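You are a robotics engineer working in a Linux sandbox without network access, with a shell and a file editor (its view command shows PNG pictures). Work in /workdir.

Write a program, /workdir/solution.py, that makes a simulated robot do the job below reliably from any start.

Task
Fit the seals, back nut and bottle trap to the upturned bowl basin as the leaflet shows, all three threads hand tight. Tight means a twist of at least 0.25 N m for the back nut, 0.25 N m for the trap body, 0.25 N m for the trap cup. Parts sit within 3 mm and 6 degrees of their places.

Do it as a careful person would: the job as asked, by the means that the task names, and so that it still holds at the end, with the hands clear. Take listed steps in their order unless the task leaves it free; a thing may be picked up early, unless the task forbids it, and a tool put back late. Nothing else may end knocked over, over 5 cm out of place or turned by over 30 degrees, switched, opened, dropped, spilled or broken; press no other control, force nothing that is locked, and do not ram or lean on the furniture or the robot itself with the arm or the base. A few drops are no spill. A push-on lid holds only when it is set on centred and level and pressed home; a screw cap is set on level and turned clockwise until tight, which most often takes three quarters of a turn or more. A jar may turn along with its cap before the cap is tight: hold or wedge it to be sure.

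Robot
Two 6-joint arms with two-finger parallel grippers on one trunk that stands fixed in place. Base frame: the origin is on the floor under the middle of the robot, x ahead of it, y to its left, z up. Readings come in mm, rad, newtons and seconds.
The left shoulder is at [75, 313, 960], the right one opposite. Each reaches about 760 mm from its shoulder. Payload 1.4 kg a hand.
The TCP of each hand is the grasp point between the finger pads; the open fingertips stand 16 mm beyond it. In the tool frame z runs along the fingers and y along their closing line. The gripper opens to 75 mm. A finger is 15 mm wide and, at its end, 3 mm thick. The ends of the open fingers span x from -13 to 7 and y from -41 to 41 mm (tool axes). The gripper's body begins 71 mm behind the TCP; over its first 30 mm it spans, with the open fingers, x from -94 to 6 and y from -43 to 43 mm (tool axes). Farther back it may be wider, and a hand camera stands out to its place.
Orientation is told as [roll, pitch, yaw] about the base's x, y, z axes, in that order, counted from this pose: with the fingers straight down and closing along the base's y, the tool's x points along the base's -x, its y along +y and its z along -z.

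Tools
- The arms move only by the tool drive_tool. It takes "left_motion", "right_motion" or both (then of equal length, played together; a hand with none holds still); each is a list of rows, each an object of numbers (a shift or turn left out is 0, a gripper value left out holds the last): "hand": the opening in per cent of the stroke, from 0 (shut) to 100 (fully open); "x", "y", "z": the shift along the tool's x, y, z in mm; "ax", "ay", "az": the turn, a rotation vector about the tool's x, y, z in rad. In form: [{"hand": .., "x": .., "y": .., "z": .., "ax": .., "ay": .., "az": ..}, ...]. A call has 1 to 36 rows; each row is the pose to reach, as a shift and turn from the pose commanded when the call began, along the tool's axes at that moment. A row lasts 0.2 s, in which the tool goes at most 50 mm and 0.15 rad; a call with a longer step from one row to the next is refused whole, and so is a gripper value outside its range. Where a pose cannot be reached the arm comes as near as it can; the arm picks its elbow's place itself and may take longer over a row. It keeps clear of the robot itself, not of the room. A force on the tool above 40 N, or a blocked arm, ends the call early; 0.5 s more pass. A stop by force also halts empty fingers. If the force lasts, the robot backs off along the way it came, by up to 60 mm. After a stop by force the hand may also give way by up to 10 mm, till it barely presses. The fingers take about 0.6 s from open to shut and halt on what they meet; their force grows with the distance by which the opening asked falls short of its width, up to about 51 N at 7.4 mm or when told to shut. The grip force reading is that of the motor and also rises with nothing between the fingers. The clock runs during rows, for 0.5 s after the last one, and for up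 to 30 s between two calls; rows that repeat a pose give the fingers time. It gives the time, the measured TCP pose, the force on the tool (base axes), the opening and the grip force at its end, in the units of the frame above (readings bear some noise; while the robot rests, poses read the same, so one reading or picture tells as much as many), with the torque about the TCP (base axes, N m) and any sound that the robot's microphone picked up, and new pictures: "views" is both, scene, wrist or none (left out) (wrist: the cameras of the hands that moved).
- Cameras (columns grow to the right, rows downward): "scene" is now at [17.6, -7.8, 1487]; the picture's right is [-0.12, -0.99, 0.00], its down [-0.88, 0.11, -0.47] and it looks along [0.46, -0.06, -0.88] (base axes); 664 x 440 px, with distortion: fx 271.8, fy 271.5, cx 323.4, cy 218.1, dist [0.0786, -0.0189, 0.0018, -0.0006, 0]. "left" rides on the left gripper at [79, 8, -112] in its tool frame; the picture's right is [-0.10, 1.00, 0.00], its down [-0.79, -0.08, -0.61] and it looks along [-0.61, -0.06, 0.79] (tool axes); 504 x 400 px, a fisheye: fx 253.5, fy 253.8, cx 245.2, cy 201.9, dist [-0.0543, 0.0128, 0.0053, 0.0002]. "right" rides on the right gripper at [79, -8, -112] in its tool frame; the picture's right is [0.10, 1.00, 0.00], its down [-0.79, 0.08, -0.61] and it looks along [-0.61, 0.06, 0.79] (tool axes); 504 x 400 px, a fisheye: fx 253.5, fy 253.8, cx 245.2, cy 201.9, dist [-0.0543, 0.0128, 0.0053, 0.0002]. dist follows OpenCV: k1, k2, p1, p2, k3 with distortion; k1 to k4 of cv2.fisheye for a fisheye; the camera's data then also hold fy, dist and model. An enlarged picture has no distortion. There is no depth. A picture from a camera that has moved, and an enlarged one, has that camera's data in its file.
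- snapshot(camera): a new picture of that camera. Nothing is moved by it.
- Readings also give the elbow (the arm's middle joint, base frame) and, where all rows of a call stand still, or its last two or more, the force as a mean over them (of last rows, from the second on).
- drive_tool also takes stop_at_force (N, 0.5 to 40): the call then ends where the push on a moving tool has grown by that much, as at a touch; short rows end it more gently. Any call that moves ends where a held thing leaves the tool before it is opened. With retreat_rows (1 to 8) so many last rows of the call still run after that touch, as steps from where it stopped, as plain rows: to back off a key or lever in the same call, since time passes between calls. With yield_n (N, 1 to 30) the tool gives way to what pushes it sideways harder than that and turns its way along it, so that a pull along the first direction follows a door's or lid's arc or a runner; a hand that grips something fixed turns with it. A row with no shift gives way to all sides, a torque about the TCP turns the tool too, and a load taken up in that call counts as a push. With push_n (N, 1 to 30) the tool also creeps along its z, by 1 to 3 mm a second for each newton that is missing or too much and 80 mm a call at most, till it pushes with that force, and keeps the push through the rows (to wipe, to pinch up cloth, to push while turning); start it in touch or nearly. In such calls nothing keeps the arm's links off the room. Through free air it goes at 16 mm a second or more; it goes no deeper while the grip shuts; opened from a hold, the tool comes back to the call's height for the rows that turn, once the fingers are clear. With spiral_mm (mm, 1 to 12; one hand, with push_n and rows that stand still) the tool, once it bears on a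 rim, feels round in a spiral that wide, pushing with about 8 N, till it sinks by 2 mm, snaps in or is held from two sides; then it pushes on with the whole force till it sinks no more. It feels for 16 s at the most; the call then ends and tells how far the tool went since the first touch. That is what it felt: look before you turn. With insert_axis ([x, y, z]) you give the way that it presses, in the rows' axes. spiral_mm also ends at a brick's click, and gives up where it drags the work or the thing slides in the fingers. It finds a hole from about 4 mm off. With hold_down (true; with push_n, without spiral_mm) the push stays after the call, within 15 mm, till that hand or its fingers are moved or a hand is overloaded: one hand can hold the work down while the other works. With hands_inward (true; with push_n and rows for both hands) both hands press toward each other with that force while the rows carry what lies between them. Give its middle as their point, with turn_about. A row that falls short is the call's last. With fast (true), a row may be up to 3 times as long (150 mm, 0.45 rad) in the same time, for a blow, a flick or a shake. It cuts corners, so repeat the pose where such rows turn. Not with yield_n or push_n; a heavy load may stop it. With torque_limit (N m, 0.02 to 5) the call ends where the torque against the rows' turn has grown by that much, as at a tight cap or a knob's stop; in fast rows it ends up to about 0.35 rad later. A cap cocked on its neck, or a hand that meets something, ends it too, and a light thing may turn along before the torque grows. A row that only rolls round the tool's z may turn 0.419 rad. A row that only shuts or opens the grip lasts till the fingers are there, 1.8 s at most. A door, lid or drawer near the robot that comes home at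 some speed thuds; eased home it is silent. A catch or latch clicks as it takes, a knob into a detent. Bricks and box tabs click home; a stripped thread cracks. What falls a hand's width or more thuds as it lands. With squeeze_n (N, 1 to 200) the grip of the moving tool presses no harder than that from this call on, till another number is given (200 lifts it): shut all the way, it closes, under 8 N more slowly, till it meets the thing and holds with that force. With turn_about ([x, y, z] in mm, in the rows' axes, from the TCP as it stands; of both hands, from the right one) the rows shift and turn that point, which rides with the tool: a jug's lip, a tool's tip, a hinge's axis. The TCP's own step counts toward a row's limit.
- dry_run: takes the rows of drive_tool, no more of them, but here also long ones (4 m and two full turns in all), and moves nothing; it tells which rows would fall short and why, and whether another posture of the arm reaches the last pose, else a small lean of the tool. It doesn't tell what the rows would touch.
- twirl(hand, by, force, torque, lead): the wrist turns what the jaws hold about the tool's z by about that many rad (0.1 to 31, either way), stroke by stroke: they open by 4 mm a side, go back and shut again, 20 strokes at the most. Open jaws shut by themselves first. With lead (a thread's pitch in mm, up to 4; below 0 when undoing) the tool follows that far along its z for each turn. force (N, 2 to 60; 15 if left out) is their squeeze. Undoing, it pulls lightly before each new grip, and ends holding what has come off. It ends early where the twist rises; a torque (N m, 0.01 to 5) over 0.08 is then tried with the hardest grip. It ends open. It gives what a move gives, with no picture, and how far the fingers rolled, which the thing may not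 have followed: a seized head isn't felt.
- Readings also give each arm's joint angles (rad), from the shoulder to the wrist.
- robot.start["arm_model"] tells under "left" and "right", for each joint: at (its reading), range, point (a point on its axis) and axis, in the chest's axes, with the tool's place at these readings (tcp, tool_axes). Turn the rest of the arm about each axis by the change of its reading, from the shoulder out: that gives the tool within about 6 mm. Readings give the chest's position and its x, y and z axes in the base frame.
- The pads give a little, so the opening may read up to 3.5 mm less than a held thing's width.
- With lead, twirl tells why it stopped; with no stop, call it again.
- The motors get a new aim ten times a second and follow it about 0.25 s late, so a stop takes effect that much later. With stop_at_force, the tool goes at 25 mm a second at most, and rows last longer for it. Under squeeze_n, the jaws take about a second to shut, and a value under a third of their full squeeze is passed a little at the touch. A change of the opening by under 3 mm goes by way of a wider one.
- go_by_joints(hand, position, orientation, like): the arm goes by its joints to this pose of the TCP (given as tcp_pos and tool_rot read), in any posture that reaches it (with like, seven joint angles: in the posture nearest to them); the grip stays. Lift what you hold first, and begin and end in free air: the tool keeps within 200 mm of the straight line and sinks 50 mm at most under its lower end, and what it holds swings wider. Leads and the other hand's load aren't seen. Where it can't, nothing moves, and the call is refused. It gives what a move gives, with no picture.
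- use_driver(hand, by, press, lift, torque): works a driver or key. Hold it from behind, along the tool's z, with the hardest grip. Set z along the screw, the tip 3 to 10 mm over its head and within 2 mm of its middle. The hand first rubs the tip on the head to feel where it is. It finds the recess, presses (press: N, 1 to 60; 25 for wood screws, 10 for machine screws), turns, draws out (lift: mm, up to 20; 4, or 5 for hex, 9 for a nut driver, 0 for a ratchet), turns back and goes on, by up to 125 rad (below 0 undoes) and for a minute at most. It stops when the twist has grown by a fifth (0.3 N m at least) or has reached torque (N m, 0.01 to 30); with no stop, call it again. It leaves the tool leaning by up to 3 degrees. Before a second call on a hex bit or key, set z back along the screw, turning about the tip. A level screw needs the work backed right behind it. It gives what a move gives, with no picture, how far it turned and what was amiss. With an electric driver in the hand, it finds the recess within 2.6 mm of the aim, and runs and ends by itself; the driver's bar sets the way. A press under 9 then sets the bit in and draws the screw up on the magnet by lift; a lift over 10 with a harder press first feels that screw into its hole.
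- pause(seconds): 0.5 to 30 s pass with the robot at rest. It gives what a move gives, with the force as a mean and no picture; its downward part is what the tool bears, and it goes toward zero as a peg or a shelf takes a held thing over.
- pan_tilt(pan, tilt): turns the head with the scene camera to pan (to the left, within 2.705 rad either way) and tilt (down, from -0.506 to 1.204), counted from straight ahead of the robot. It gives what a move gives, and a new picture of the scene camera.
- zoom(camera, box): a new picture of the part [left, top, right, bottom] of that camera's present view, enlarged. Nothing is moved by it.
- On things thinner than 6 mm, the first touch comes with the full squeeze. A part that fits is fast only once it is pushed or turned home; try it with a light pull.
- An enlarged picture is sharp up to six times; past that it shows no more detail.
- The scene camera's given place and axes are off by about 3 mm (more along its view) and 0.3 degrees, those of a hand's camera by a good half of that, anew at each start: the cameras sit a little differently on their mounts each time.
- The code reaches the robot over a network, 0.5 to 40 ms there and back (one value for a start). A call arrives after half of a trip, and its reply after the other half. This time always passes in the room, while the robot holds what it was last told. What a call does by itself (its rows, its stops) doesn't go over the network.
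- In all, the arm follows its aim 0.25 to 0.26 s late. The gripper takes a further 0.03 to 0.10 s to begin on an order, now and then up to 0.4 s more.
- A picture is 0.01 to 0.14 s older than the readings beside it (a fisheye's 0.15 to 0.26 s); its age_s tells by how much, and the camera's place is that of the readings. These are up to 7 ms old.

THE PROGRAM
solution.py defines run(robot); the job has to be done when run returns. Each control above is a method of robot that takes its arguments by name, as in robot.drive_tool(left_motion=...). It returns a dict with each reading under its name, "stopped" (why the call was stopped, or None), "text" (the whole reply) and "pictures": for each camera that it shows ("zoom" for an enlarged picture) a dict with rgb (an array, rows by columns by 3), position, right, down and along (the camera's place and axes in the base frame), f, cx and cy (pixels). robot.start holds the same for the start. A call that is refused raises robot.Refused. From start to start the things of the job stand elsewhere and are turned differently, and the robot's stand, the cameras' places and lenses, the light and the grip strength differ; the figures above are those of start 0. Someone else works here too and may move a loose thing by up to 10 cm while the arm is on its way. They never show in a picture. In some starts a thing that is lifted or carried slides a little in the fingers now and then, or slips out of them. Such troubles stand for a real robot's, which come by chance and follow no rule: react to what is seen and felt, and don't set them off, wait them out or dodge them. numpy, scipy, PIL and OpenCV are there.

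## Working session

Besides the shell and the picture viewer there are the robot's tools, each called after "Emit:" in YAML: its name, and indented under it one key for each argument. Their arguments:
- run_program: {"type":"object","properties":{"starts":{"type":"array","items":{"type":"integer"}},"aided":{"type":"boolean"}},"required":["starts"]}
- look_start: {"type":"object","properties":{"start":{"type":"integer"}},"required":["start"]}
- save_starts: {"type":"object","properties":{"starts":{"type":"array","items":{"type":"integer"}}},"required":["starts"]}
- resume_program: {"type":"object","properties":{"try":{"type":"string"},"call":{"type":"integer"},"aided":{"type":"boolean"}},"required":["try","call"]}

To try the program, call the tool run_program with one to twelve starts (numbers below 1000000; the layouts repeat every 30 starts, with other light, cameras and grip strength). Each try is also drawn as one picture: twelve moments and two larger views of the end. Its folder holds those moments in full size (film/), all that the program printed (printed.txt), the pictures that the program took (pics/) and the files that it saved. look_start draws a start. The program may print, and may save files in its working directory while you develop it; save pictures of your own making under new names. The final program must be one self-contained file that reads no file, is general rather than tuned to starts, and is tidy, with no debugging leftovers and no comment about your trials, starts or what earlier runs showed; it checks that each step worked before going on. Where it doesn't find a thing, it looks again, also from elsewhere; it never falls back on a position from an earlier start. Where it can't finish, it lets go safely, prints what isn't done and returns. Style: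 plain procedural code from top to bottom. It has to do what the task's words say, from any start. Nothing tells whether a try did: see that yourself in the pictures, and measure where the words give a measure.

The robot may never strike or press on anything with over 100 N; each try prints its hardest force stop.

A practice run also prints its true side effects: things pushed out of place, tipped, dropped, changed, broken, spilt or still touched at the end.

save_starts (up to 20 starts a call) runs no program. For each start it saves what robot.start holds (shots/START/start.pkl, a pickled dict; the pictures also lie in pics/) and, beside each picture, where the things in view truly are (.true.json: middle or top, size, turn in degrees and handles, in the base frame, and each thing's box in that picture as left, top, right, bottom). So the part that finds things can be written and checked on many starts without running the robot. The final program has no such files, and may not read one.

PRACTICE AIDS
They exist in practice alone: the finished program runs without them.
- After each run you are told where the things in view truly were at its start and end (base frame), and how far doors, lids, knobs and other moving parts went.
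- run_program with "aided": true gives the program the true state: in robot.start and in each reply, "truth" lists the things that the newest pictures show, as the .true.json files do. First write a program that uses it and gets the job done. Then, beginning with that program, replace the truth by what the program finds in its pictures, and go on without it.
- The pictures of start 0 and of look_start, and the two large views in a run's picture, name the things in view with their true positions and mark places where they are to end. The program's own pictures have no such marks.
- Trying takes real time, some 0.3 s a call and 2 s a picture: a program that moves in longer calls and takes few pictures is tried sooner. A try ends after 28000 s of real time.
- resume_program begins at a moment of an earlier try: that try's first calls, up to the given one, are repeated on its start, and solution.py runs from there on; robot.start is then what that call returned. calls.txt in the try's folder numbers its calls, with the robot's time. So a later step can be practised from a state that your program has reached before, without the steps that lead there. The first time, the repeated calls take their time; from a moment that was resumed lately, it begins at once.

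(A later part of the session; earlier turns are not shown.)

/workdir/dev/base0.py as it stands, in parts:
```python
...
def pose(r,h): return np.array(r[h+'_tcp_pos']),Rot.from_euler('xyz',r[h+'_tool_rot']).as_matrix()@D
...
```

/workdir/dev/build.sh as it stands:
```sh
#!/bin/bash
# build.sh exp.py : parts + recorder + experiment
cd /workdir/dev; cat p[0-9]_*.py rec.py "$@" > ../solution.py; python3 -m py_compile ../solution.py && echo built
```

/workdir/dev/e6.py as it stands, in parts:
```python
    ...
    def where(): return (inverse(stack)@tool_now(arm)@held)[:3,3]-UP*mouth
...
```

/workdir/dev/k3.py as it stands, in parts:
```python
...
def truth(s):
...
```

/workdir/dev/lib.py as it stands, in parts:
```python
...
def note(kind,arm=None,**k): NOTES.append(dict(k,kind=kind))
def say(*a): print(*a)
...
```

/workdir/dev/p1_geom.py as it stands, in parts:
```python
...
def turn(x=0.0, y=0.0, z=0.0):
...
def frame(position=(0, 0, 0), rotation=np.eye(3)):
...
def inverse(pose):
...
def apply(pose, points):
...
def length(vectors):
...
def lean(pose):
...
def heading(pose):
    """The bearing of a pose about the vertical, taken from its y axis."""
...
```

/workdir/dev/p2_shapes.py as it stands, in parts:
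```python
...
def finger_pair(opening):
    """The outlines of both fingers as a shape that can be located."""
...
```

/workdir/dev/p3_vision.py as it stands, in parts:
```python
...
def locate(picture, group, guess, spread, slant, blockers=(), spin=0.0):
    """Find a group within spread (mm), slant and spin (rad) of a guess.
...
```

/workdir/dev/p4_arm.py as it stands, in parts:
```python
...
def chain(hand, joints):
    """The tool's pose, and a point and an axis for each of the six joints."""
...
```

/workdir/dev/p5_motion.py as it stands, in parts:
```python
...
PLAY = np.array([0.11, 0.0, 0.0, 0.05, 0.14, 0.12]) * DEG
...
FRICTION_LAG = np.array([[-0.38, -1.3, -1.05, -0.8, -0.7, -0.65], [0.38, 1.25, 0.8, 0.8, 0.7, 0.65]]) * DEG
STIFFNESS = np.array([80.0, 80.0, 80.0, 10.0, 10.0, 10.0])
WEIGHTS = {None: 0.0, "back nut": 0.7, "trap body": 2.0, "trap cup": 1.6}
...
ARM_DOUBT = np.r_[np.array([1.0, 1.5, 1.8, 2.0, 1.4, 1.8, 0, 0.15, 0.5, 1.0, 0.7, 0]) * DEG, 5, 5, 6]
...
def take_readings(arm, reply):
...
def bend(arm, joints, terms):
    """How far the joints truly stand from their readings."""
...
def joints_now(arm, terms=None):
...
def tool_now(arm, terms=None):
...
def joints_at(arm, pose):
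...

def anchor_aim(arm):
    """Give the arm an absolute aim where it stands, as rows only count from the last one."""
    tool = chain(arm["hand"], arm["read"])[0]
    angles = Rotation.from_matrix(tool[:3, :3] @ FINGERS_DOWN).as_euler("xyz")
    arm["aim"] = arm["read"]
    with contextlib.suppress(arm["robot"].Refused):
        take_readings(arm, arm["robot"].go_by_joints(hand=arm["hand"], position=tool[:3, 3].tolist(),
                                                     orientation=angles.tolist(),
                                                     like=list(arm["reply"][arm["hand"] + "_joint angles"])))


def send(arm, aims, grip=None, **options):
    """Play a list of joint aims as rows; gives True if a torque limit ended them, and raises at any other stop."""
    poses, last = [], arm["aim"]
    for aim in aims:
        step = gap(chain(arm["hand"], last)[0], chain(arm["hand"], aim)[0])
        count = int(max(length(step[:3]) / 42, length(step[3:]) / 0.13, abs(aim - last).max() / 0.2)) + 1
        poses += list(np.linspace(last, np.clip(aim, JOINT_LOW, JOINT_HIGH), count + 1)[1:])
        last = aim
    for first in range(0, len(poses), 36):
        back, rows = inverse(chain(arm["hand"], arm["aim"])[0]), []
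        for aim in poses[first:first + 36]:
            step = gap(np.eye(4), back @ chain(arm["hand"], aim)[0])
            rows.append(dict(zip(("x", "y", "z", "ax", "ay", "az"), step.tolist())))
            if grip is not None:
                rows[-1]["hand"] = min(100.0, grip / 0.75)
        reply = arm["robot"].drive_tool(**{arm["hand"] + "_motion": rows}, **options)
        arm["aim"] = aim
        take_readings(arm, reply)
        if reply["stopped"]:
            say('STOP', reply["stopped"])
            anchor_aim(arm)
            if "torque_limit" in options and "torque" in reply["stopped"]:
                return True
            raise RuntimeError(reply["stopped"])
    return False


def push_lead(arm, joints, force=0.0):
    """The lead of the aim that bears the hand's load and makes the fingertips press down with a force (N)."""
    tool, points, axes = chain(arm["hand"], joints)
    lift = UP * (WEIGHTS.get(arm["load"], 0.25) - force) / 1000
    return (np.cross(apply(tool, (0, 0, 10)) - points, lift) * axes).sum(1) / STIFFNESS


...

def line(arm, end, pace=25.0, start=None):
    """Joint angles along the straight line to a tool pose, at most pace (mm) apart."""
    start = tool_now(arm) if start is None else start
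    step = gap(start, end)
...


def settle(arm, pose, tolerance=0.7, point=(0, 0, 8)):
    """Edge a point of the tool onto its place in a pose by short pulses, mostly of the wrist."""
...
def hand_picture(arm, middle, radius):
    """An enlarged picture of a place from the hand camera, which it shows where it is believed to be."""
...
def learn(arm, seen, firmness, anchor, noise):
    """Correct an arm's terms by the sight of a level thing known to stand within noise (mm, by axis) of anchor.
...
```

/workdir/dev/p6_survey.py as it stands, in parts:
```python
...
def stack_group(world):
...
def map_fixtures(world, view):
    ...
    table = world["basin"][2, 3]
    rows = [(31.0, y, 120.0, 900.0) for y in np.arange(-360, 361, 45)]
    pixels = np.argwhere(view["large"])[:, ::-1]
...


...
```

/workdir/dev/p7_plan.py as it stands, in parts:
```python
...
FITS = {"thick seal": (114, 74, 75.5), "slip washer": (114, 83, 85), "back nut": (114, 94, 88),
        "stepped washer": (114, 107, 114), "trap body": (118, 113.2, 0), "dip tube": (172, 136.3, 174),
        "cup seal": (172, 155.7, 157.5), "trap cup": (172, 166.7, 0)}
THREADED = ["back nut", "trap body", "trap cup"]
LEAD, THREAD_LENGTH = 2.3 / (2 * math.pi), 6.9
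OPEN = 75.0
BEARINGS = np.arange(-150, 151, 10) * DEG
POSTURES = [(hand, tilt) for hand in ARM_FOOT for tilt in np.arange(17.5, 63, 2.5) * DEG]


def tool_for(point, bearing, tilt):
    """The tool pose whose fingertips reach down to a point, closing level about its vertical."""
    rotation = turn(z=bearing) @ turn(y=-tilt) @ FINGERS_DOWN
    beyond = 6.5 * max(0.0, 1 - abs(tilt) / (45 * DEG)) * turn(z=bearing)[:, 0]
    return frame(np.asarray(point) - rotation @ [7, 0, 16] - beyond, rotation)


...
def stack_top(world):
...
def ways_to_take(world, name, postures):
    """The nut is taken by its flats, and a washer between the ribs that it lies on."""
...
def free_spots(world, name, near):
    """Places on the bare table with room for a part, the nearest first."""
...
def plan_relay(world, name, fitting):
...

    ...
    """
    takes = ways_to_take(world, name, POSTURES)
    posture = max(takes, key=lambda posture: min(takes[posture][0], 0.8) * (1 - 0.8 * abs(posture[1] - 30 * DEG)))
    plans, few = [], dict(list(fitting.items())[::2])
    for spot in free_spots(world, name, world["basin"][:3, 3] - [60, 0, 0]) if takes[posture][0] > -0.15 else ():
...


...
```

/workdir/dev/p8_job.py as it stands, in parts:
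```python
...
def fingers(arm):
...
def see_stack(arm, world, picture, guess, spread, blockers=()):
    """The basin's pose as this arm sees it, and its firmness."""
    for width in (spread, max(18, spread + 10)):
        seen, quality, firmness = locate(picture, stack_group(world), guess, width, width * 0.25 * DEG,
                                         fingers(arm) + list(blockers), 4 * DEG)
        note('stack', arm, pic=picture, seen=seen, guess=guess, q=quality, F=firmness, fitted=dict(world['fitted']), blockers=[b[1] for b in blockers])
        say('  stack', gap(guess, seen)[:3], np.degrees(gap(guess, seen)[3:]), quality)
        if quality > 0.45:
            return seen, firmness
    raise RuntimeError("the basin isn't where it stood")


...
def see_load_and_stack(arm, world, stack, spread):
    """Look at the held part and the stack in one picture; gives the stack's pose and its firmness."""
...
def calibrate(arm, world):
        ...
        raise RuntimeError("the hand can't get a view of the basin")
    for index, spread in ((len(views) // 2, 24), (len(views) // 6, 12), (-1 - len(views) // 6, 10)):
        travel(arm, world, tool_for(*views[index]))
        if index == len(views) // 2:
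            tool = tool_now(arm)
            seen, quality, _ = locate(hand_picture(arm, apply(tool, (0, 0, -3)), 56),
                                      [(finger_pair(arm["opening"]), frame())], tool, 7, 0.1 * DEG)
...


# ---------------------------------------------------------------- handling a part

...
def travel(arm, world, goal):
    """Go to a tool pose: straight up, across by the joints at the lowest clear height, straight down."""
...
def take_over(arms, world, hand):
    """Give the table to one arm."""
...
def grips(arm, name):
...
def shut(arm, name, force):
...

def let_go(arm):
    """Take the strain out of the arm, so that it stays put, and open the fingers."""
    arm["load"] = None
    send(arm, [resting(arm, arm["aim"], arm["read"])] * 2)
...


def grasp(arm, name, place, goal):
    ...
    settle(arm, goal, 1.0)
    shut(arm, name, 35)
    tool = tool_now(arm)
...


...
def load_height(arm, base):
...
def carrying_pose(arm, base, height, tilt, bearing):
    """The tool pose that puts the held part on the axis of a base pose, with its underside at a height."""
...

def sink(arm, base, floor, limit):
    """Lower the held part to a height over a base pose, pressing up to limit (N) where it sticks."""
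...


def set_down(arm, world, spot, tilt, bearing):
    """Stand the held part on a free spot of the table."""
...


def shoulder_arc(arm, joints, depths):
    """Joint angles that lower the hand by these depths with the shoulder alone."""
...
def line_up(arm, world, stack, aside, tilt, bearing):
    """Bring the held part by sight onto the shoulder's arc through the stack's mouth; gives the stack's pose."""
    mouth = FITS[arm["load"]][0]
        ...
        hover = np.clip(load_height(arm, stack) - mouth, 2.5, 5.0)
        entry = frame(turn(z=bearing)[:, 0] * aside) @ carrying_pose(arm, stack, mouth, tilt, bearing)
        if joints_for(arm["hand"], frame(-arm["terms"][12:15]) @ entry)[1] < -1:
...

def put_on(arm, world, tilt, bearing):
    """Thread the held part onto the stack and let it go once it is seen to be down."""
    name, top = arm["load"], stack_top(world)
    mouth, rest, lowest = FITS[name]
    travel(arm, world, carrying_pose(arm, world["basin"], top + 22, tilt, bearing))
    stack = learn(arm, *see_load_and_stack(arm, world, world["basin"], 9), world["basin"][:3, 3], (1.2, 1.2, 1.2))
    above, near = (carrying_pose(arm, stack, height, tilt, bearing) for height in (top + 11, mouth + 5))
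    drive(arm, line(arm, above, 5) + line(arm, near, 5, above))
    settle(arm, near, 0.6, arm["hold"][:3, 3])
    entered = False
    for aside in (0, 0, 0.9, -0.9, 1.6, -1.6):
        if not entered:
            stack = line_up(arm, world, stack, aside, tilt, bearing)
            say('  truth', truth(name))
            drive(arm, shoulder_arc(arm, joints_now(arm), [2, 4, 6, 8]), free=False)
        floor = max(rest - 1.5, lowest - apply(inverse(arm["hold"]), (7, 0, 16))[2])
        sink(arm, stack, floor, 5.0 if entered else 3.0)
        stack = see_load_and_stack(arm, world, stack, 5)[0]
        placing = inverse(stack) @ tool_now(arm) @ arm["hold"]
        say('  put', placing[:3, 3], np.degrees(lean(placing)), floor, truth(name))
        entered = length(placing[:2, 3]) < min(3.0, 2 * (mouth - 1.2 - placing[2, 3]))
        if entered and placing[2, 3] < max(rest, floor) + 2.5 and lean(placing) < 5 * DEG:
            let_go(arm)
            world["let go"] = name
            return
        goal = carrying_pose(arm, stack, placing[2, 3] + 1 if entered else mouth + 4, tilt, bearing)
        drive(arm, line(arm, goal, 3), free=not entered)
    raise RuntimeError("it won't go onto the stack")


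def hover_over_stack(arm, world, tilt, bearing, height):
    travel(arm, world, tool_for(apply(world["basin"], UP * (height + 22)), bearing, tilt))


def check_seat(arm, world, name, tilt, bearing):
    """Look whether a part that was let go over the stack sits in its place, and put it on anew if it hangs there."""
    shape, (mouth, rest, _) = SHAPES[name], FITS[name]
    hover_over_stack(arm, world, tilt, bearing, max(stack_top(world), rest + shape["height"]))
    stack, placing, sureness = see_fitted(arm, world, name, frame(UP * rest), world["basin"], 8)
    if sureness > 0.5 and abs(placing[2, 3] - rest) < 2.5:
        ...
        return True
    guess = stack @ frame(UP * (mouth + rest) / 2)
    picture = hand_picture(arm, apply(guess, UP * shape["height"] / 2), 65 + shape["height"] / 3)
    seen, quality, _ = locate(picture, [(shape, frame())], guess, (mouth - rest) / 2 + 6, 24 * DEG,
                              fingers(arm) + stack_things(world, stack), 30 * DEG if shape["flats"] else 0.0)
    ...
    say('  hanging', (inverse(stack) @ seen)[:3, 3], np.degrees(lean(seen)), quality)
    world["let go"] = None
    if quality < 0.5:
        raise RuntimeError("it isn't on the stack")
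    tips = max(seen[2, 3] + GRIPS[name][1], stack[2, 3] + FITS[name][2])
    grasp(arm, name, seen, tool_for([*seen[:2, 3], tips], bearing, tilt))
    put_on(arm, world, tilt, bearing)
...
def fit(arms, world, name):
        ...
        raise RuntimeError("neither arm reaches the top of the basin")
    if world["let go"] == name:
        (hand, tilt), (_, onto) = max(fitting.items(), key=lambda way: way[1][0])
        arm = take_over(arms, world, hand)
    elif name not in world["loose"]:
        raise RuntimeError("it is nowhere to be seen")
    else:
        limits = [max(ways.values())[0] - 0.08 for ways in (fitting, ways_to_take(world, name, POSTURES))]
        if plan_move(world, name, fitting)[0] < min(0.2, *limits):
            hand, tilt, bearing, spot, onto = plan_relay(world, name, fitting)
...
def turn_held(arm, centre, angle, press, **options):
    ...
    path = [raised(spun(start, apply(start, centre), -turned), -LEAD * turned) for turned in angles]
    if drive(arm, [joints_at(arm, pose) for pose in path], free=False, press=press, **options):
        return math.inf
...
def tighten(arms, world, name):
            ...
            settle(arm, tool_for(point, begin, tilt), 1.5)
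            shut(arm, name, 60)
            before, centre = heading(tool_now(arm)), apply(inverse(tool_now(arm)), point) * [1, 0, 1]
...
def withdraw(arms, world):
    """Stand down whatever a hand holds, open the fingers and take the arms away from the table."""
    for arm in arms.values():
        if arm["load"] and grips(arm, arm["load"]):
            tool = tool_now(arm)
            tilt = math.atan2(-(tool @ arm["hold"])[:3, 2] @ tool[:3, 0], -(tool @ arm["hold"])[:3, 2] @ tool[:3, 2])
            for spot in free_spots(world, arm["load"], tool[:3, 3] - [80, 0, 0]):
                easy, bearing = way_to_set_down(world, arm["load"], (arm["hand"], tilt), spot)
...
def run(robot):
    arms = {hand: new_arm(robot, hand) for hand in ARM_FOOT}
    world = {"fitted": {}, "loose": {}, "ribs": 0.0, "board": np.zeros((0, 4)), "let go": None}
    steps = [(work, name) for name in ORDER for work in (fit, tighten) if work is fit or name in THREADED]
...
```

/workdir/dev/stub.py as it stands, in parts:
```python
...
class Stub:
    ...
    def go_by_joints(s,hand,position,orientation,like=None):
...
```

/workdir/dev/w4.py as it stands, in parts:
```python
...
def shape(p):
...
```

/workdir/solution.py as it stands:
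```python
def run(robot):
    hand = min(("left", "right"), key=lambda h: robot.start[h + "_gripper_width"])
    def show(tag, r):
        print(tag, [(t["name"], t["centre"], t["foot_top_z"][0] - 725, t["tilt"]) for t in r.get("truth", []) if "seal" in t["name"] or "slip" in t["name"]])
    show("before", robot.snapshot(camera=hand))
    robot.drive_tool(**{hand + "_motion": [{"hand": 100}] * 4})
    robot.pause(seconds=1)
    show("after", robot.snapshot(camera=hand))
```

```bash
cd /workdir/dev && mkdir -p bak19 && cp p[0-9]_*.py bak19/ && python3 - <<'E'
def sub(f,a,b,n=1):
    s=open(f).read(); assert s.count(a)==n,(f,a,s.count(a)); open(f,'w').write(s.replace(a,b))
f='p5_motion.py'
sub(f,'''def anchor_aim(arm):
    """Give the arm an absolute aim where it stands, as rows only count from the last one."""
    tool = chain(arm["hand"], arm["read"])[0]
    angles = Rotation.from_matrix(tool[:3, :3] @ FINGERS_DOWN).as_euler("xyz")
    arm["aim"] = arm["read"]
    with contextlib.suppress(arm["robot"].Refused):
        take_readings(arm, arm["robot"].go_by_joints(hand=arm["hand"], position=tool[:3, 3].tolist(),
                                                     orientation=angles.tolist(),
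                                                     like=list(arm["reply"][arm["hand"] + "_joint angles"])))
''','''def push_lead(arm, joints, push=0.0):
    """The lead of the aim that bears the hand's load and makes the fingertips push with a force (N, base axes)."""
    tool, points, axes = chain(arm["hand"], joints)
    force = UP * WEIGHTS.get(arm["load"], 0.25) + push
    return (np.cross(apply(tool, (0, 0, 10)) - points, force / 1000) * axes).sum(1) / STIFFNESS


def resting(arm, aim, place):
    """The aim taken back so near to the joints' place that friction holds them still."""
    middle = place + arm["lag"].mean(0) + push_lead(arm, place)
    return np.clip(aim, middle + 0.4 * FRICTION_LAG[0], middle + 0.4 * FRICTION_LAG[1])


def anchor_aim(arm):
    """Give the arm an absolute aim at which it stays put, as rows only count from the last one."""
    aim = np.clip(resting(arm, arm["aim"], arm["read"]), JOINT_LOW, JOINT_HIGH)
    tool = chain(arm["hand"], aim)[0]
    angles = Rotation.from_matrix(tool[:3, :3] @ FINGERS_DOWN).as_euler("xyz")
    with contextlib.suppress(arm["robot"].Refused):
        reply = arm["robot"].go_by_joints(hand=arm["hand"], position=tool[:3, 3].tolist(), orientation=angles.tolist(),
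                                          like=list(arm["reply"][arm["hand"] + "_joint angles"]))
        arm["aim"] = aim
        take_readings(arm, reply)
''')
s=open(f).read()
i=s.index('def push_lead(arm, joints, force=0.0)'); j=s.index('def line(arm')
s=s[:i]+'''def follow(arm, path, push=0.0, rest=False, **options):
    """Run through true joint angles, leading each joint by the lag that its friction causes.

    Gives whether a torque limit ended it, and for each joint the place it was sent to and the way it last went.
    """
    place, aims, ways = joints_now(arm), [], np.zeros(6)
    still = resting(arm, arm["aim"], arm["read"]) - push_lead(arm, place)
    for joints in path:
        moving = abs(joints - place) > 0.12 * DEG
        ways = np.where(moving, np.sign(joints - place), ways)
        lead = np.where(ways > 0, arm["lag"][1], arm["lag"][0])
        if not aims:
            aims.append(np.where(moving, arm["read"] + lead, still) + push_lead(arm, place))
        place = np.where(moving, joints, place)
        motors = np.where(ways != 0, place - bend(arm, place, arm["terms"]) + ways * PLAY, arm["read"])
        aims.append(np.where(ways != 0, motors + lead, still) + push_lead(arm, place, push))
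    stopped = send(arm, aims + aims[-1:] * 2 + [resting(arm, aims[-1], motors)] * rest, **options)
    if len(path) > 8 and ways[0]:
        arm["slack"][0] = -ways[0] * PLAY[0]
    return stopped, place, ways


def drive(arm, path, **options):
    """Follow a path through free air to rest, see that the arm got there, and learn the lags from where it ends."""
    for _ in range(2):
        _, place, ways = follow(arm, path, rest=True, **options)
        end = frame(arm["terms"][12:15]) @ chain(arm["hand"], place)[0]
        if length(gap(tool_now(arm), end)[:3]) < 15:
            arm["lag"] += 0.2 * np.clip(place - joints_now(arm), -0.6 * DEG, 0.6 * DEG) * [ways < 0, ways > 0]
            arm["lag"] = np.clip(arm["lag"], FRICTION_LAG[0] * [[1.5], [-0.45]], FRICTION_LAG[1] * [[-0.45], [1.5]])
            say('  far', gap(tool_now(arm), end)[:3]) if length(gap(tool_now(arm), end)[:3]) > 9 else None
            return
        say('  FAR', gap(tool_now(arm), end)[:3], np.degrees(place - joints_now(arm)))
        anchor_aim(arm)
        path = line(arm, end, 8)
    raise RuntimeError("the arm is held up")


'''+s[j:]
open(f,'w').write(s)
sub(f,'''        if reply["stopped"]:
            say('STOP', reply["stopped"])
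            anchor_aim(arm)
            if "torque_limit" in options and "torque" in reply["stopped"]:
                return True
            raise RuntimeError(reply["stopped"])
''','''        if reply["stopped"] or "out of reach" in reply["text"]:
            say('STOP', reply["stopped"], [l for l in reply["text"].split('\\n') if 'reach' in l])
            arm["aim"] = arm["read"]
            anchor_aim(arm)
            if "torque_limit" in options and "torque" in (reply["stopped"] or ""):
                return True
            raise RuntimeError(reply["stopped"] or "the arm can't get there")
''')

f='p6_survey.py'
sub(f,'rows = [(31.0, y, 120.0, 900.0)','rows = [(43.0, y, 120.0, 900.0)')

f='p7_plan.py'
sub(f,'''POSTURES = [(hand, tilt) for hand in ARM_FOOT for tilt in np.arange(17.5, 63, 2.5) * DEG]
''','''POSTURES = [(hand, tilt) for hand in ARM_FOOT for tilt in np.arange(17.5, 63, 2.5) * DEG]
TABLE_POSTURES = POSTURES + [(hand, tilt) for hand in ARM_FOOT for tilt in np.arange(-25, 15, 5) * DEG]
''')
sub(f,'''    beyond = 6.5 * max(0.0, 1 - abs(tilt) / (45 * DEG)) * turn(z=bearing)[:, 0]
    return frame(np.asarray(point) - rotation @ [7, 0, 16] - beyond, rotation)
''','''    tip = rotation @ [7, 0, 16] + 6.5 * max(0.0, 1 - tilt / (45 * DEG)) * turn(z=bearing)[:, 0]
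    tip[2] = min(tip[2], rotation[2] @ [-6.5, 0, 13.5])
    return frame(np.asarray(point) - tip, rotation)
''')
sub(f,'''    takes = ways_to_take(world, name, POSTURES)
    posture = max(takes, key=lambda posture: min(takes[posture][0], 0.8) * (1 - 0.8 * abs(posture[1] - 30 * DEG)))
''','''    takes = ways_to_take(world, name, TABLE_POSTURES)
    posture = max(takes, key=lambda posture: min(takes[posture][0], 0.6) - 0.25 * abs(posture[1] - 30 * DEG))
''')
sub(f,'''THREADED = ["back nut", "trap body", "trap cup"]
''','''THREADED = ["back nut", "trap body", "trap cup"]
SLIDING = ["thick seal", "slip washer", "cup seal"]
''')

f='p8_job.py'
sub(f,'''    for width in (spread, max(18, spread + 10)):
        seen, quality, firmness = locate(picture, stack_group(world), guess, width, width * 0.25 * DEG,
                                         fingers(arm) + list(blockers), 4 * DEG)
        note('stack', arm, pic=picture, seen=seen, guess=guess, q=quality, F=firmness, fitted=dict(world['fitted']), blockers=[b[1] for b in blockers])
        say('  stack', gap(guess, seen)[:3], np.degrees(gap(guess, seen)[3:]), quality)
        if quality > 0.45:
            return seen, firmness
    raise RuntimeError("the basin isn't where it stood")
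''','''    best = (None, 0.4, None)
    for width in (spread, max(18, 1.8 * spread)):
        sight = locate(picture, stack_group(world), guess, width, min(0.25 * width, 8) * DEG,
                       fingers(arm) + list(blockers), 4 * DEG)
        note('stack', arm, pic=picture, seen=sight[0], guess=guess, q=sight[1], F=sight[2], fitted=dict(world['fitted']), blockers=[b[1] for b in blockers])
        say('  stack', gap(guess, sight[0])[:3], np.degrees(gap(guess, sight[0])[3:]), sight[1])
        if sight[1] > best[1] + 0.05:
            best = sight
        if best[1] > 0.58:
            break
    if best[0] is None:
        raise RuntimeError("the basin isn't where it stood")
    return best[0], best[2]
''')
s=open(f).read()
i=s.index('    for index, spread in ((len(views) // 2, 24)'); j=s.index('# ---------------------------------------------------------------- handling')
s=s[:i]+'''    arm["terms"], arm["doubt"], spreads = np.zeros(15), np.diag(ARM_DOUBT ** 2), [32, 12, 10]
    for share in (0.5, 0.17, 0.83, 0.35, 0.65, 0.0):
        travel(arm, world, tool_for(*views[int(share * len(views))]))
        if len(spreads) == 3:
            tool = tool_now(arm)
            seen, quality, _ = locate(hand_picture(arm, apply(tool, (0, 0, -3)), 56),
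                                      [(finger_pair(arm["opening"]), frame())], tool, 7, 0.1 * DEG)
            say('  fingers', (inverse(tool) @ seen)[:3, 3], quality)
            if quality > 0.7:
                arm["mount"] = frame(-(inverse(tool) @ seen)[:3, 3]) @ arm["mount"]
        picture = hand_picture(arm, top - UP * 25, 65 + spreads[0] + back / 4)
        with contextlib.suppress(RuntimeError):
            learn(arm, *see_stack(arm, world, picture, world["basin"], spreads[0]), world["basin"][:3, 3], (1, 1, 1))
            del spreads[0]
        if not spreads:
            arm["calibrated"] = True
            return
    raise RuntimeError("the hand's camera doesn't find the basin")


'''+s[j:]
i=s.index('def sink('); j=s.index('def set_down(')
s=s[:i]+'''def sink(arm, base, floor, limit, drift=0.0):
    """Lower the held part to a height over a base pose, pressing up to limit (N) where it sticks.

    Each step also goes sideways by drift (mm, base axes), and the push leans that way.
    """
    rotation, press = tool_now(arm)[:3, :3], 0.0
    for _ in range(20):
        before = load_height(arm, base)
        if before < floor + 1 or press > limit:
            break
        step = min(before - floor, 4 if press else 12)
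        place = apply(tool_now(arm), arm["hold"][:3, 3]) - UP * step + drift
        follow(arm, line(arm, frame(place - rotation @ arm["hold"][:3, 3], rotation), 3), press * (0.4 * drift - UP))
        say('    sink', press, before, load_height(arm, base))
        press = 0.0 if before - load_height(arm, base) > 0.45 * step else press + 1.0
    anchor_aim(arm)


'''+s[j:]
i=s.index('def put_on('); j=s.index('def hover_over_stack(')
s=s[:i]+'''def put_on(arm, world, tilt, bearing):
    """Thread the held part onto the stack and let it go once it is seen to be down.

    A slanting hand yields outward when the part meets resistance, which jams a flat part on the near side of the
    thread and frees it on the far side; so flat parts are kept inward.
    """
    name, top = arm["load"], stack_top(world)
    mouth, rest, lowest = FITS[name]
    outward, flat = turn(z=bearing)[:, 0], SHAPES[name]["height"] < 20
    travel(arm, world, carrying_pose(arm, world["basin"], top + 22, tilt, bearing))
    world["at stack"] = name
    stack = learn(arm, *see_load_and_stack(arm, world, world["basin"], 9), world["basin"][:3, 3], (1.2, 1.2, 1.2))
    above, near = (carrying_pose(arm, stack, height, tilt, bearing) for height in (top + 11, mouth + 5))
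    drive(arm, line(arm, above, 5) + line(arm, near, 5, above))
    settle(arm, near, 0.6, arm["hold"][:3, 3])
    entered = False
    for aside in (0, 0, -0.9, 0.9, -1.6, 1.6):
        if not entered:
            stack = line_up(arm, world, stack, outward * (aside - 0.6 * flat), tilt, bearing)
            say('  truth', truth(name))
            follow(arm, shoulder_arc(arm, joints_now(arm), [2, 4, 6, 8]))
        floor = max(rest + (2 if name in SLIDING else -1.5), lowest - apply(inverse(arm["hold"]), (7, 0, 16))[2])
        sink(arm, stack, max(floor, mouth - 9) if name in SLIDING else floor, 4.5 if entered else 3.0, -outward * flat)
        if name in SLIDING:
            sink(arm, stack, floor, 0.0, -outward)
        stack = see_load_and_stack(arm, world, stack, 5)[0]
        placing = inverse(stack) @ tool_now(arm) @ arm["hold"]
        say('  put', turn(z=-bearing) @ stack[:3, :3] @ placing[:3, 3], np.degrees(lean(placing)), floor, truth(name))
        entered = length(placing[:2, 3]) < min(3.0, 2 * (mouth - 1.2 - placing[2, 3]))
        down = placing[2, 3] < max(max(rest, floor) + 2.5, (mouth - 8) * (name in SLIDING))
        if entered and down and lean(placing) < 5 * DEG:
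            let_go(arm)
            return
        goal = carrying_pose(arm, stack, placing[2, 3] + 1 if entered else mouth + 4, tilt, bearing)
        follow(arm, line(arm, goal, 3), rest=not entered)
    raise RuntimeError("it won't go onto the stack")


'''+s[j:]
open(f,'w').write(s)
sub(f,'''        entry = frame(turn(z=bearing)[:, 0] * aside) @ carrying_pose''','''        entry = frame(aside) @ carrying_pose''')
sub(f,'''    """Bring the held part by sight onto the shoulder's arc through the stack's mouth; gives the stack's pose."""''',
'''    """Bring the held part by sight onto the shoulder's arc that passes aside of the middle of the stack's mouth."""''')
sub(f,'''    let_go(arm)
    world["loose"][name] = frame([*part[:2, 3], spot[2]], turn(z=heading(part)))
''','''    let_go(arm)
    world["loose"][name], world["at stack"] = frame([*part[:2, 3], spot[2]], turn(z=heading(part))), None
''')
sub(f,'''    shape, (mouth, rest, _) = SHAPES[name], FITS[name]
    hover_over_stack(arm, world, tilt, bearing, max(stack_top(world), rest + shape["height"]))
''','''    shape, rest, top = SHAPES[name], FITS[name][1], stack_top(world)
    hover_over_stack(arm, world, tilt, bearing, max(top, rest + shape["height"]))
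''')
sub(f,'''    guess = stack @ frame(UP * (mouth + rest) / 2)
''','''    guess = stack @ frame(UP * (top + rest) / 2)
''')
sub(f,'''guess, (mouth - rest) / 2 + 6, 24 * DEG,''','''guess, (top - rest) / 2 + 8, 24 * DEG,''')
sub(f,'''    world["let go"] = None
    if quality < 0.5:
        raise RuntimeError("it isn't on the stack")
''','''    if quality < 0.5:
        world["at stack"] = None
        raise RuntimeError("it is neither seen on the table nor on the stack")
''')
sub(f,'''    if world["let go"] == name:
        (hand, tilt), (_, onto) = max(fitting.items(), key=lambda way: way[1][0])
        arm = take_over(arms, world, hand)
    elif name not in world["loose"]:
        raise RuntimeError("it is nowhere to be seen")
    else:
        limits = [max(ways.values())[0] - 0.08 for ways in (fitting, ways_to_take(world, name, POSTURES))]
''','''    if world["at stack"] == name or name not in world["loose"]:
        (hand, tilt), (_, onto) = max(fitting.items(), key=lambda way: way[1][0])
        arm = take_over(arms, world, hand)
    else:
        limits = [max(ways.values())[0] - 0.08 for ways in (fitting, ways_to_take(world, name, TABLE_POSTURES))]
''')
sub(f,'''    if drive(arm, [joints_at(arm, pose) for pose in path], free=False, press=press, **options):''',
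'''    if follow(arm, [joints_at(arm, pose) for pose in path], -UP * press, **options)[0]:''')
sub(f,'''            tilt = math.atan2(-(tool @ arm["hold"])[:3, 2] @ tool[:3, 0], -(tool @ arm["hold"])[:3, 2] @ tool[:3, 2])
''','''            tilt = np.clip(math.atan2(-arm["hold"][0, 2], -arm["hold"][2, 2]), -20 * DEG, 50 * DEG)
            arm["hold"][:3, :3] = tool_for(np.zeros(3), 0.0, tilt)[:3, :3].T
''')
sub(f,'''            tool = tool_now(arm)
            tilt = np.clip''','''            tilt = np.clip''')
sub(f,'''free_spots(world, arm["load"], tool[:3, 3] - [80, 0, 0])''','''free_spots(world, arm["load"], tool_now(arm)[:3, 3] - [80, 0, 0])''')
sub(f,'''"let go": None}''','''"at stack": None}''')
sub(f,'''    shut(arm, name, 35)''','''    shut(arm, name, 60)''')
sub(f,'''    for arm in arms.values():
        if arm["load"] and grips(arm, arm["load"]):''','''    for arm in arms.values():
        anchor_aim(arm)
        if arm["load"] and grips(arm, arm["load"]):''')
E
grep -n "free=\|press=\|let go\"" p*.py; cat k3.py; cat stub.py | head -120
```

```text
from lib import *
import json
def truth(s):
    d={}
    for c in ['scene','left','right']:
        for t in json.load(open(f'../shots/{s}/pics/000_{c}.true.json'))['things']: d[t['name']]=t
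    return d
B={1:(535,-150),2:(535,-200),9:(535,-200),13:(635,0),19:(535,-150),27:(535,-50)}
def tworld(s):
    T=truth(s); b=T['bowl basin']['centre'][:2] if 'bowl basin' in T else B[s]
    world={'basin':frame([*b,725]),'fitted':{},'loose':{},'fixtures':np.array([(31.0, y, 120.0, 900.0) for y in np.arange(-360, 361, 45)]),'view':None}
    for n in ORDER: world['loose'][n]=frame([*T[n]['centre'][:2],T[n]['foot_top_z'][0]],turn(z=T[n]['yaw']*DEG))
    world['ribs']=T['slip washer']['yaw']*DEG; al=turn(z=world['ribs'])[:2,:2].T
    world['board']=np.array([(*(world['loose']['stepped washer'][:2,3]+[u,v]@al),20.,734) for u in np.linspace(-102,102,9) for v in (-25,25)])
    return world
import lib; lib.bare_share=lambda v,p,r: float(p[0]>350)
if __name__=='__main__':
  for s in map(int,sys.argv[1:]):
    w=tworld(s); o=f'{s:2d} {int(w["basin"][0,3])},{int(w["basin"][1,3]):4d}'; t=time.time(); busy=None
    for n in ORDER:
        F=ways_to_fit(w,n); p=plan_move(w,n,F,busy); o+=' |'
        if p[0]<0.2:
            try:
                r=plan_relay(w,n,F); o+=f'R{r[0][0]}{r[1]/DEG:.0f}:{ways_to_take(w,n,[r[:2]])[r[:2]][0]:.1f}>'; w['loose'][n]=frame(r[3],turn(z=r[4]+30*DEG)); p=plan_move(w,n,F,r[0])
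            except RuntimeError: o+='FAIL'
        o+=f'{(p[1] or "-")[0]}{p[2]/DEG:.0f} {p[0]:.1f}'; busy=p[1]
        del w['loose'][n]; w['fitted'][n]=frame(UP*FITS[n][1])
        if n in THREADED:
            p=plan_strokes(w,n,busy); o+=f' [{p[0][0]}{p[1]/DEG:.0f},{(p[2]-p[3])/DEG:.0f}]'; busy=p[0]; w['fitted'][n][2,3]-=6.9
    print(o,round(time.time()-t),flush=True)
import lib,sys,k3
from lib import *
class Refused(Exception): pass
class Stub:
    Refused=Refused
    def __init__(s,k):
        s.start=pickle.load(open(f'../shots/{k}/start.pkl','rb')); s.W=k3.tworld(k); s.P={n:p.copy() for n,p in s.W['loose'].items()}
        s.q={h:jq(s.start,h) for h in ARM_FOOT}; s.aim={h:chain(h,s.q[h])[0] for h in s.q}; s.w={h:75. for h in s.q}; s.hold={h:None for h in s.q}
        s.t=0; s.n=0; s.turned={}; s.M=0; s.minroom=(99,); s.pics=0
    def tool(s,h): return chain(h,s.q[h])[0]
    def reply(s):
        r={'stopped':None,'t':s.t}; s.n+=1
        for h,q in s.q.items():
            if h=='left': q=(q-[0,0,0,0,np.pi,0])*[-1,1,1,1,-1,-1]
            r[h+'_joint angles']=np.insert(q,2,0).tolist(); r[h+'_gripper_width']=s.w[h]; r[h+'_finger_force']=0; r[h+'_ft_torque']=[0,0,s.M]
        return r
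    def go_by_joints(s,hand,position,orientation,like=None):
        s.aim[hand]=frame(position,Rotation.from_euler('xyz',orientation).as_matrix()@FINGERS_DOWN); return s.reply()
    def drive_tool(s,**k):
        h='left' if 'left_motion' in k else 'right'; rows=k[h+'_motion']; base=s.aim[h]; assert 1<=len(rows)<=36; prev=base
        for r in rows:
            a=base@frame([r['x'],r['y'],r['z']],turn(r['ax'],r['ay'],r['az'])); g=gap(prev,a); prev=a
            assert length(g[:3])<50 and length(g[3:])<.15,g
            j,room=joints_for(h,a)
            if s.hold[h] and s.hold[h][0] not in s.turned: j=j-push_lead({'hand':h,'load':s.hold[h][0]},s.q[h])
            b=heading(s.tool(h))
            s.q[h]=np.clip(s.q[h],j-FRICTION_LAG[1],j-FRICTION_LAG[0]); s.aim[h]=a; s.t+=.2
            if room<s.minroom[0]: s.minroom=(round(room),s.n)
            if s.hold[h]:
                n,H=s.hold[h]
                if n in s.turned:
                    d=wrapped(b-heading(s.tool(h))); s.turned[n]+=d; s.P[n]=frame(apply(s.W['basin'],UP*(FITS[n][1]-min(6.9,s.turned[n]*LEAD))),turn(z=heading(s.P[n])-d)); s.M=.11+max(0,s.turned[n]/DEG-1080)*.04
                else: s.P[n]=s.tool(h)@H
            if r.get('hand')==0 and not s.hold[h]:
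                tip=apply(s.tool(h),(7,0,16)); n=min(s.P,key=lambda n:length(s.P[n][:3,3]+UP*GRIPS[n][1]-tip)+(100*(n not in THREADED) if n in s.turned else 0))
                assert length(s.P[n][:3,3]+UP*GRIPS[n][1]-tip)<8,(n,s.P[n][:3,3]+UP*GRIPS[n][1]-tip)
                s.hold[h]=(n,inverse(s.tool(h))@s.P[n]); s.w[h]=GRIPS[n][0]-1
            if r.get('hand',0)>90:
                s.w[h]=75.
                if s.hold[h]:
                    n=s.hold[h][0]; s.hold[h]=None
                    if n not in s.turned:
                        if length(gap(s.P[n],s.W['basin'])[:2])<5: s.P[n]=frame(apply(s.W['basin'],UP*FITS[n][1]),turn(z=heading(s.P[n]))); s.turned[n]=0
                        else: s.P[n]=frame([*s.P[n][:2,3],725],turn(z=heading(s.P[n])))
        s.t+=.5; return s.reply()
def go(k,loud):
    R=Stub(k)
    def survey(robot,world,pans):
        world.update({x:R.W[x] for x in('basin','fixtures','view','ribs','board')}); world['loose']={n:R.P[n].copy() for n in ORDER if n not in R.turned}
    def find(group,guess):
        n=[n for n in SHAPES if SHAPES[n] is group[0][0]]
        if not n: return R.W['basin'].copy() if len(group)>1 else guess
        P=R.P[n[0]]; return P@frame(rotation=turn(z=wrapped(heading(guess)-heading(P)) - (wrapped(heading(guess)-heading(P),60*DEG) if n[0]=='back nut' else 0)))
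    def hp(*a): R.pics+=1; return {}
    lib.survey=survey; lib.hand_picture=hp
    lib.locate=lambda pic,group,guess,*a,**k:(find(group,guess),.8,np.eye(6)*[9,9,9,1e4,1e4,1e4])
    lib.refine=lambda pic,group,pose,*a:(find(group,pose),.8,None)
    lib.PLAY[:]=0
    S=[]; lib.say=(lambda *a:print(R.n,*a)) if loud else (lambda *a:S.append(a))
    lib.run(R); print(k,round(R.t),R.n,R.pics,'room',R.minroom,'travel',round(min([a[-1] for a in S if a[0]=='  travel'],default=0)),[round(R.turned.get(n,0)/DEG) for n in THREADED],flush=True)
if __name__=='__main__':
    for k in sys.argv[2:]: go(int(k),sys.argv[1]=='v')
```

```bash
cd /workdir/dev && sed -i "s/(31.0, y, 120.0, 900.0)/(43.0, y, 120.0, 900.0)/; s/if p\[0\]<0.2:/if p[0]<min(0.2,*[max(x.values())[0]-.08 for x in (F,ways_to_take(w,n,TABLE_POSTURES))]):/" k3.py && sed -i "s/r={'stopped':None,'t':s.t}/r={'stopped':None,'t':s.t,'text':''}/" stub.py && (python3 k3.py $(seq 0 2 29) > /tmp/k3a.txt 2>&1 & python3 k3.py $(seq 1 2 29) > /tmp/k3b.txt 2>&1; wait; cat /tmp/k3a.txt /tmp/k3b.txt | sort -n)
```

```text
 0 535, -50 |l35 0.6 |l35 0.8 |l35 0.8 [r55,120] |l35 0.8 |r30 1.0 [r45,90] |r35 1.0 |r35 1.0 |r35 0.9 [r50,90] 29
 1 535,-150 |l48 0.6 |l50 0.8 |r30 0.9 [r30,120] |r38 0.8 |r30 1.0 [r45,120] |r38 0.9 |r30 1.0 |r30 1.0 [r35,90] 27
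 2 535,-200 |Rl30:1.0>r30 0.6 |r40 0.8 |r38 0.7 [r25,120] |r30 1.0 |r30 1.0 [r40,120] |r30 1.0 |r30 1.0 |r60 0.5 [r50,120] 45
 3 535,-100 |l40 0.6 |l42 0.8 |l40 0.5 [r45,120] |r40 0.8 |r30 1.0 [r35,90] |r30 0.9 |r30 0.8 |r30 0.8 [r40,90] 28
 4 535,-100 |l40 0.6 |l42 0.8 |l42 0.7 [r45,120] |l42 0.9 |r30 1.0 [r35,90] |r30 0.8 |r48 0.8 |r30 0.8 [r40,90] 26
 5 535,-100 |l40 0.6 |l42 0.7 |l45 0.9 [r45,120] |l42 0.8 |r30 1.0 [r35,90] |r30 0.9 |r35 0.9 |r30 0.8 [r40,90] 28
 6 585,-150 |Rl35:0.6>r30 0.6 |r42 0.8 |Rl30:1.0>r30 0.9 [r35,60] |r30 0.9 |r30 0.8 [r45,90] |r35 0.8 |r32 0.8 |r40 0.9 [r50,90] 44
 7 535, -50 |l35 0.6 |l35 0.8 |l35 0.8 [r55,120] |l35 0.8 |r30 1.0 [r45,90] |r35 1.0 |r40 1.0 |r35 0.9 [r50,90] 26
 8 585,-100 |l45 -0.0 |l50 0.7 |r48 0.6 [r35,60] |l50 0.7 |r35 1.0 [r55,90] |r40 1.0 |r50 0.8 |r40 0.9 [r55,90] 20
 9 535,-200 |r30 0.6 |r40 0.8 |Rl35:0.7>r30 0.9 [r25,120] |r30 0.9 |r30 1.0 [r40,120] |r30 1.0 |r30 1.0 |r30 1.0 [r50,120] 30
10 535,-150 |l48 0.6 |r30 0.8 |l50 0.6 [r30,120] |r30 1.0 |r30 1.0 [r45,120] |r30 0.9 |r30 1.0 |r32 0.8 [r35,90] 26
11 535,-200 |Rl30:1.0>r30 0.6 |r30 0.8 |Rl40:0.7>r30 1.0 [r25,120] |r30 0.9 |r30 1.0 [r40,120] |r30 1.0 |r30 1.0 |r30 1.0 [r50,120] 46
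12 535,-100 |r30 0.6 |l42 0.8 |r30 1.0 [r45,120] |l42 0.8 |r30 1.0 [r35,90] |r30 0.9 |r40 0.8 |r30 0.8 [r40,90] 31
13 635,   0 |l48 0.6 |l48 0.6 |l55 -0.0 [l63,60] |l50 0.9 |r52 0.9 [r60,40] |r58 1.0 |l52 0.7 |r58 0.8 [r60,40] 18
14 585,-150 |Rl30:1.0>r30 0.6 |l55 0.3 |Rl50:0.6>r30 0.9 [r35,60] |r45 0.9 |r30 0.8 [r45,90] |r40 0.9 |r32 0.8 |r38 1.0 [r50,90] 48
15 535, -50 |l38 0.6 |l35 0.8 |l35 0.8 [r55,120] |l35 0.8 |r30 1.0 [r45,90] |r35 1.0 |r32 1.0 |r35 0.9 [r50,90] 25
16 535,-100 |l40 0.6 |l42 0.8 |l45 0.1 [r45,120] |l42 0.8 |r30 1.0 [r35,90] |r30 0.9 |l48 0.8 |r30 0.8 [r40,90] 24
17 535, -50 |l52 0.0 |l35 0.8 |l35 0.8 [r55,120] |l35 0.8 |r30 1.0 [r45,90] |r35 1.0 |r38 1.0 |r35 0.9 [r50,90] 24
18 535,   0 |l30 0.6 |l30 0.8 |l30 0.9 [l38,60] |l30 0.8 |l40 0.9 [l52,90] |l45 0.9 |l38 0.9 |r40 0.9 [r55,90] 26
19 535,-150 |l50 0.4 |l50 0.8 |r30 0.9 [r30,120] |r40 1.0 |r30 1.0 [r45,120] |r35 1.0 |r30 1.0 |r32 1.0 [r35,90] 24
20 535, -50 |l40 0.6 |l35 0.8 |l35 0.8 [r55,120] |l35 0.8 |r30 1.0 [r45,90] |r35 1.0 |r32 0.9 |r35 0.9 [r50,90] 24
21 535,-100 |l40 0.6 |l42 0.8 |r30 0.9 [r45,120] |l42 0.9 |r30 1.0 [r35,90] |r30 0.9 |r38 1.0 |r30 0.8 [r40,90] 26
22 535, -50 |l35 0.6 |l35 0.8 |l35 0.8 [r55,120] |l35 0.8 |r30 1.0 [r45,90] |r35 1.0 |r32 1.0 |r35 0.9 [r50,90] 25
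23 535,-100 |l40 0.6 |l42 0.8 |l42 0.9 [r45,120] |r32 1.0 |r30 1.0 [r35,90] |r30 0.9 |r30 1.0 |r30 0.8 [r40,90] 24
24 535,-100 |l40 0.6 |l42 0.8 |l42 0.8 [r45,120] |r40 0.8 |r30 1.0 [r35,90] |r40 0.9 |r30 1.0 |r30 0.8 [r40,90] 26
25 535,-200 |r30 0.6 |r35 0.8 |Rl42:0.7>r30 0.9 [r25,120] |r30 1.0 |r30 0.9 [r40,120] |r30 1.0 |r30 1.0 |r30 1.0 [r50,120] 27
26 535,-100 |l40 0.6 |l42 0.8 |r30 1.0 [r45,120] |r40 0.8 |r30 1.0 [r35,90] |r30 0.9 |r30 1.0 |r30 0.8 [r40,90] 31
27 535, -50 |l35 0.6 |l35 0.8 |l35 0.8 [r55,120] |l35 0.8 |r30 1.0 [r45,90] |r35 1.0 |r32 0.9 |r35 0.9 [r50,90] 26
28 585,   0 |l40 0.6 |l38 0.8 |l40 0.8 [l48,60] |l40 0.8 |r42 0.8 [r50,60] |r48 0.9 |l45 0.9 |r50 0.9 [r55,60] 23
29 520,  25 |l30 0.6 |Rl-25:0.2>l30 0.8 |l30 0.9 [l52,120] |r30 0.9 |r50 0.9 [r50,90] |r40 1.0 |r38 0.9 |r42 1.0 [r55,90] 38
```

```bash
cd /workdir/dev && (python3 stub.py q 29 13 > /tmp/a.txt 2>&1 & python3 stub.py q 2 8 > /tmp/b.txt 2>&1; wait; cat /tmp/a.txt /tmp/b.txt); cat > e11.py <<'E'
_fit=fit
def fit(arms,world,name):
    if name in ORDER[:3]: _fit(arms,world,name)
def tighten(arms,world,name): pass
E
./build.sh e11.py
```

```text
Trying to fit the thick seal: it won't go onto the stack.
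Trying to fit the thick seal: it won't go onto the stack.
Trying to fit the thick seal: it won't go onto the stack.
Trying to fit the thick seal: it won't go onto the stack.
Trying to fit the thick seal: it won't go onto the stack.
Not done: fit the thick seal, fit the slip washer, fit the back nut, tighten the back nut, fit the stepped washer, fit the trap body, tighten the trap body, fit the dip tube, fit the cup seal, fit the trap cup, tighten the trap cup.
29 704 387 109 room (4, 3) travel 27 [0, 0, 0]
Trying to fit the thick seal: it won't go onto the stack.
Trying to fit the thick seal: it won't go onto the stack.
Trying to fit the thick seal: it won't go onto the stack.
Trying to fit the thick seal: it won't go onto the stack.
Trying to fit the thick seal: it won't go onto the stack.
Not done: fit the thick seal, fit the slip washer, fit the back nut, tighten the back nut, fit the stepped washer, fit the trap body, tighten the trap body, fit the dip tube, fit the cup seal, fit the trap cup, tighten the trap cup.
13 706 383 104 room (6, 6) travel 28 [0, 0, 0]
Trying to fit the thick seal: it won't go onto the stack.
Trying to fit the thick seal: it won't go onto the stack.
Trying to fit the thick seal: it won't go onto the stack.
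Trying to fit the thick seal: it won't go onto the stack.
Trying to fit the thick seal: it won't go onto the stack.
Not done: fit the thick seal, fit the slip washer, fit the back nut, tighten the back nut, fit the stepped washer, fit the trap body, tighten the trap body, fit the dip tube, fit the cup seal, fit the trap cup, tighten the trap cup.
2 712 386 111 room (9, 381) travel 27 [0, 0, 0]
Trying to fit the thick seal: it won't go onto the stack.
Trying to fit the thick seal: it won't go onto the stack.
Trying to fit the thick seal: it won't go onto the stack.
Trying to fit the thick seal: it won't go onto the stack.
Trying to fit the thick seal: it won't go onto the stack.
Not done: fit the thick seal, fit the slip washer, fit the back nut, tighten the back nut, fit the stepped washer, fit the trap body, tighten the trap body, fit the dip tube, fit the cup seal, fit the trap cup, tighten the trap cup.
8 699 376 108 room (0, 15) travel 28 [0, 0, 0]
built
```

```bash
cd /workdir/dev && python3 - <<'E'
s=open('stub.py').read()
s=s.replace("        P=R.P[n[0]]; return","        P=R.P[n[0]].copy()\n        if length(gap(P,R.W['basin'])[:2])<10 and P[2,3]-725<FITS[n[0]][0]: P[:2,3]=R.W['basin'][:2,3]\n        return")
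s=s.replace("R.W['basin'])[:2])<5:","R.W['basin'])[:2])<10:").replace("s.W['basin'])[:2])<5:","s.W['basin'])[:2])<10:")
open('stub.py','w').write(s)
E
(python3 stub.py q 29 13 > /tmp/a.txt 2>&1 & python3 stub.py q 2 8 > /tmp/b.txt 2>&1; wait; cat /tmp/a.txt /tmp/b.txt)
```

```text
Traceback (most recent call last):
  File "/workdir/dev/stub.py", line 64, in <module>
    for k in sys.argv[2:]: go(int(k),sys.argv[1]=='v')
                           ~~^^^^^^^^^^^^^^^^^^^^^^^^^
  File "/workdir/dev/stub.py", line 62, in go
    lib.run(R); print(k,round(R.t),R.n,R.pics,'room',R.minroom,'travel',round(min([a[-1] for a in S if a[0]=='  travel'],default=0)),[round(R.turned.get(n,0)/DEG) for n in THREADED],flush=True)
    ~~~~~~~^^^
  File "/workdir/dev/p8_job.py", line 475, in run
    work(arms, world, name)
    ~~~~^^^^^^^^^^^^^^^^^^^
  File "/workdir/dev/p8_job.py", line 347, in fit
    pick(arm, world, name, tilt, bearing)
    ~~~~^^^^^^^^^^^^^^^^^^^^^^^^^^^^^^^^^
  File "/workdir/dev/p8_job.py", line 200, in pick
    grasp(arm, name, place, tool_for(place[:3, 3] + UP * tips, bearing, tilt))
    ~~~~~^^^^^^^^^^^^^^^^^^^^^^^^^^^^^^^^^^^^^^^^^^^^^^^^^^^^^^^^^^^^^^^^^^^^^
  File "/workdir/dev/p8_job.py", line 171, in grasp
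    shut(arm, name, 60)
    ~~~~^^^^^^^^^^^^^^^
  File "/workdir/dev/p8_job.py", line 154, in shut
    send(arm, [arm["aim"]] * 4, grip=0.0, squeeze_n=force)
    ~~~~^^^^^^^^^^^^^^^^^^^^^^^^^^^^^^^^^^^^^^^^^^^^^^^^^^
  File "/workdir/dev/p5_motion.py", line 99, in send
    reply = arm["robot"].drive_tool(**{arm["hand"] + "_motion": rows}, **options)
  File "/workdir/dev/stub.py", line 36, in drive_tool
    assert length(s.P[n][:3,3]+UP*GRIPS[n][1]-tip)<8,(n,s.P[n][:3,3]+UP*GRIPS[n][1]-tip)
           ^^^^^^^^^^^^^^^^^^^^^^^^^^^^^^^^^^^^^^^^^
AssertionError: ('slip washer', array([ 9.37, -2.86, -3.41]))
All parts are seen in their seats, and all three threads were felt to be tight.
2 838 352 89 room (0, 264) travel 27 [1094, 1094, 1093]
All parts are seen in their seats, and all three threads were felt to be tight.
8 918 415 87 room (0, 15) travel 28 [1094, 1095, 1095]
```

```bash
cd /workdir/dev && sed -i 's/-tip)<8,(n/-tip)<12,(n/' stub.py && python3 stub.py q 29; ./build.sh e11.py
```

```text
All parts are seen in their seats, and all three threads were felt to be tight.
29 880 382 91 room (0, 280) travel 25 [1093, 1094, 1094]
built
```

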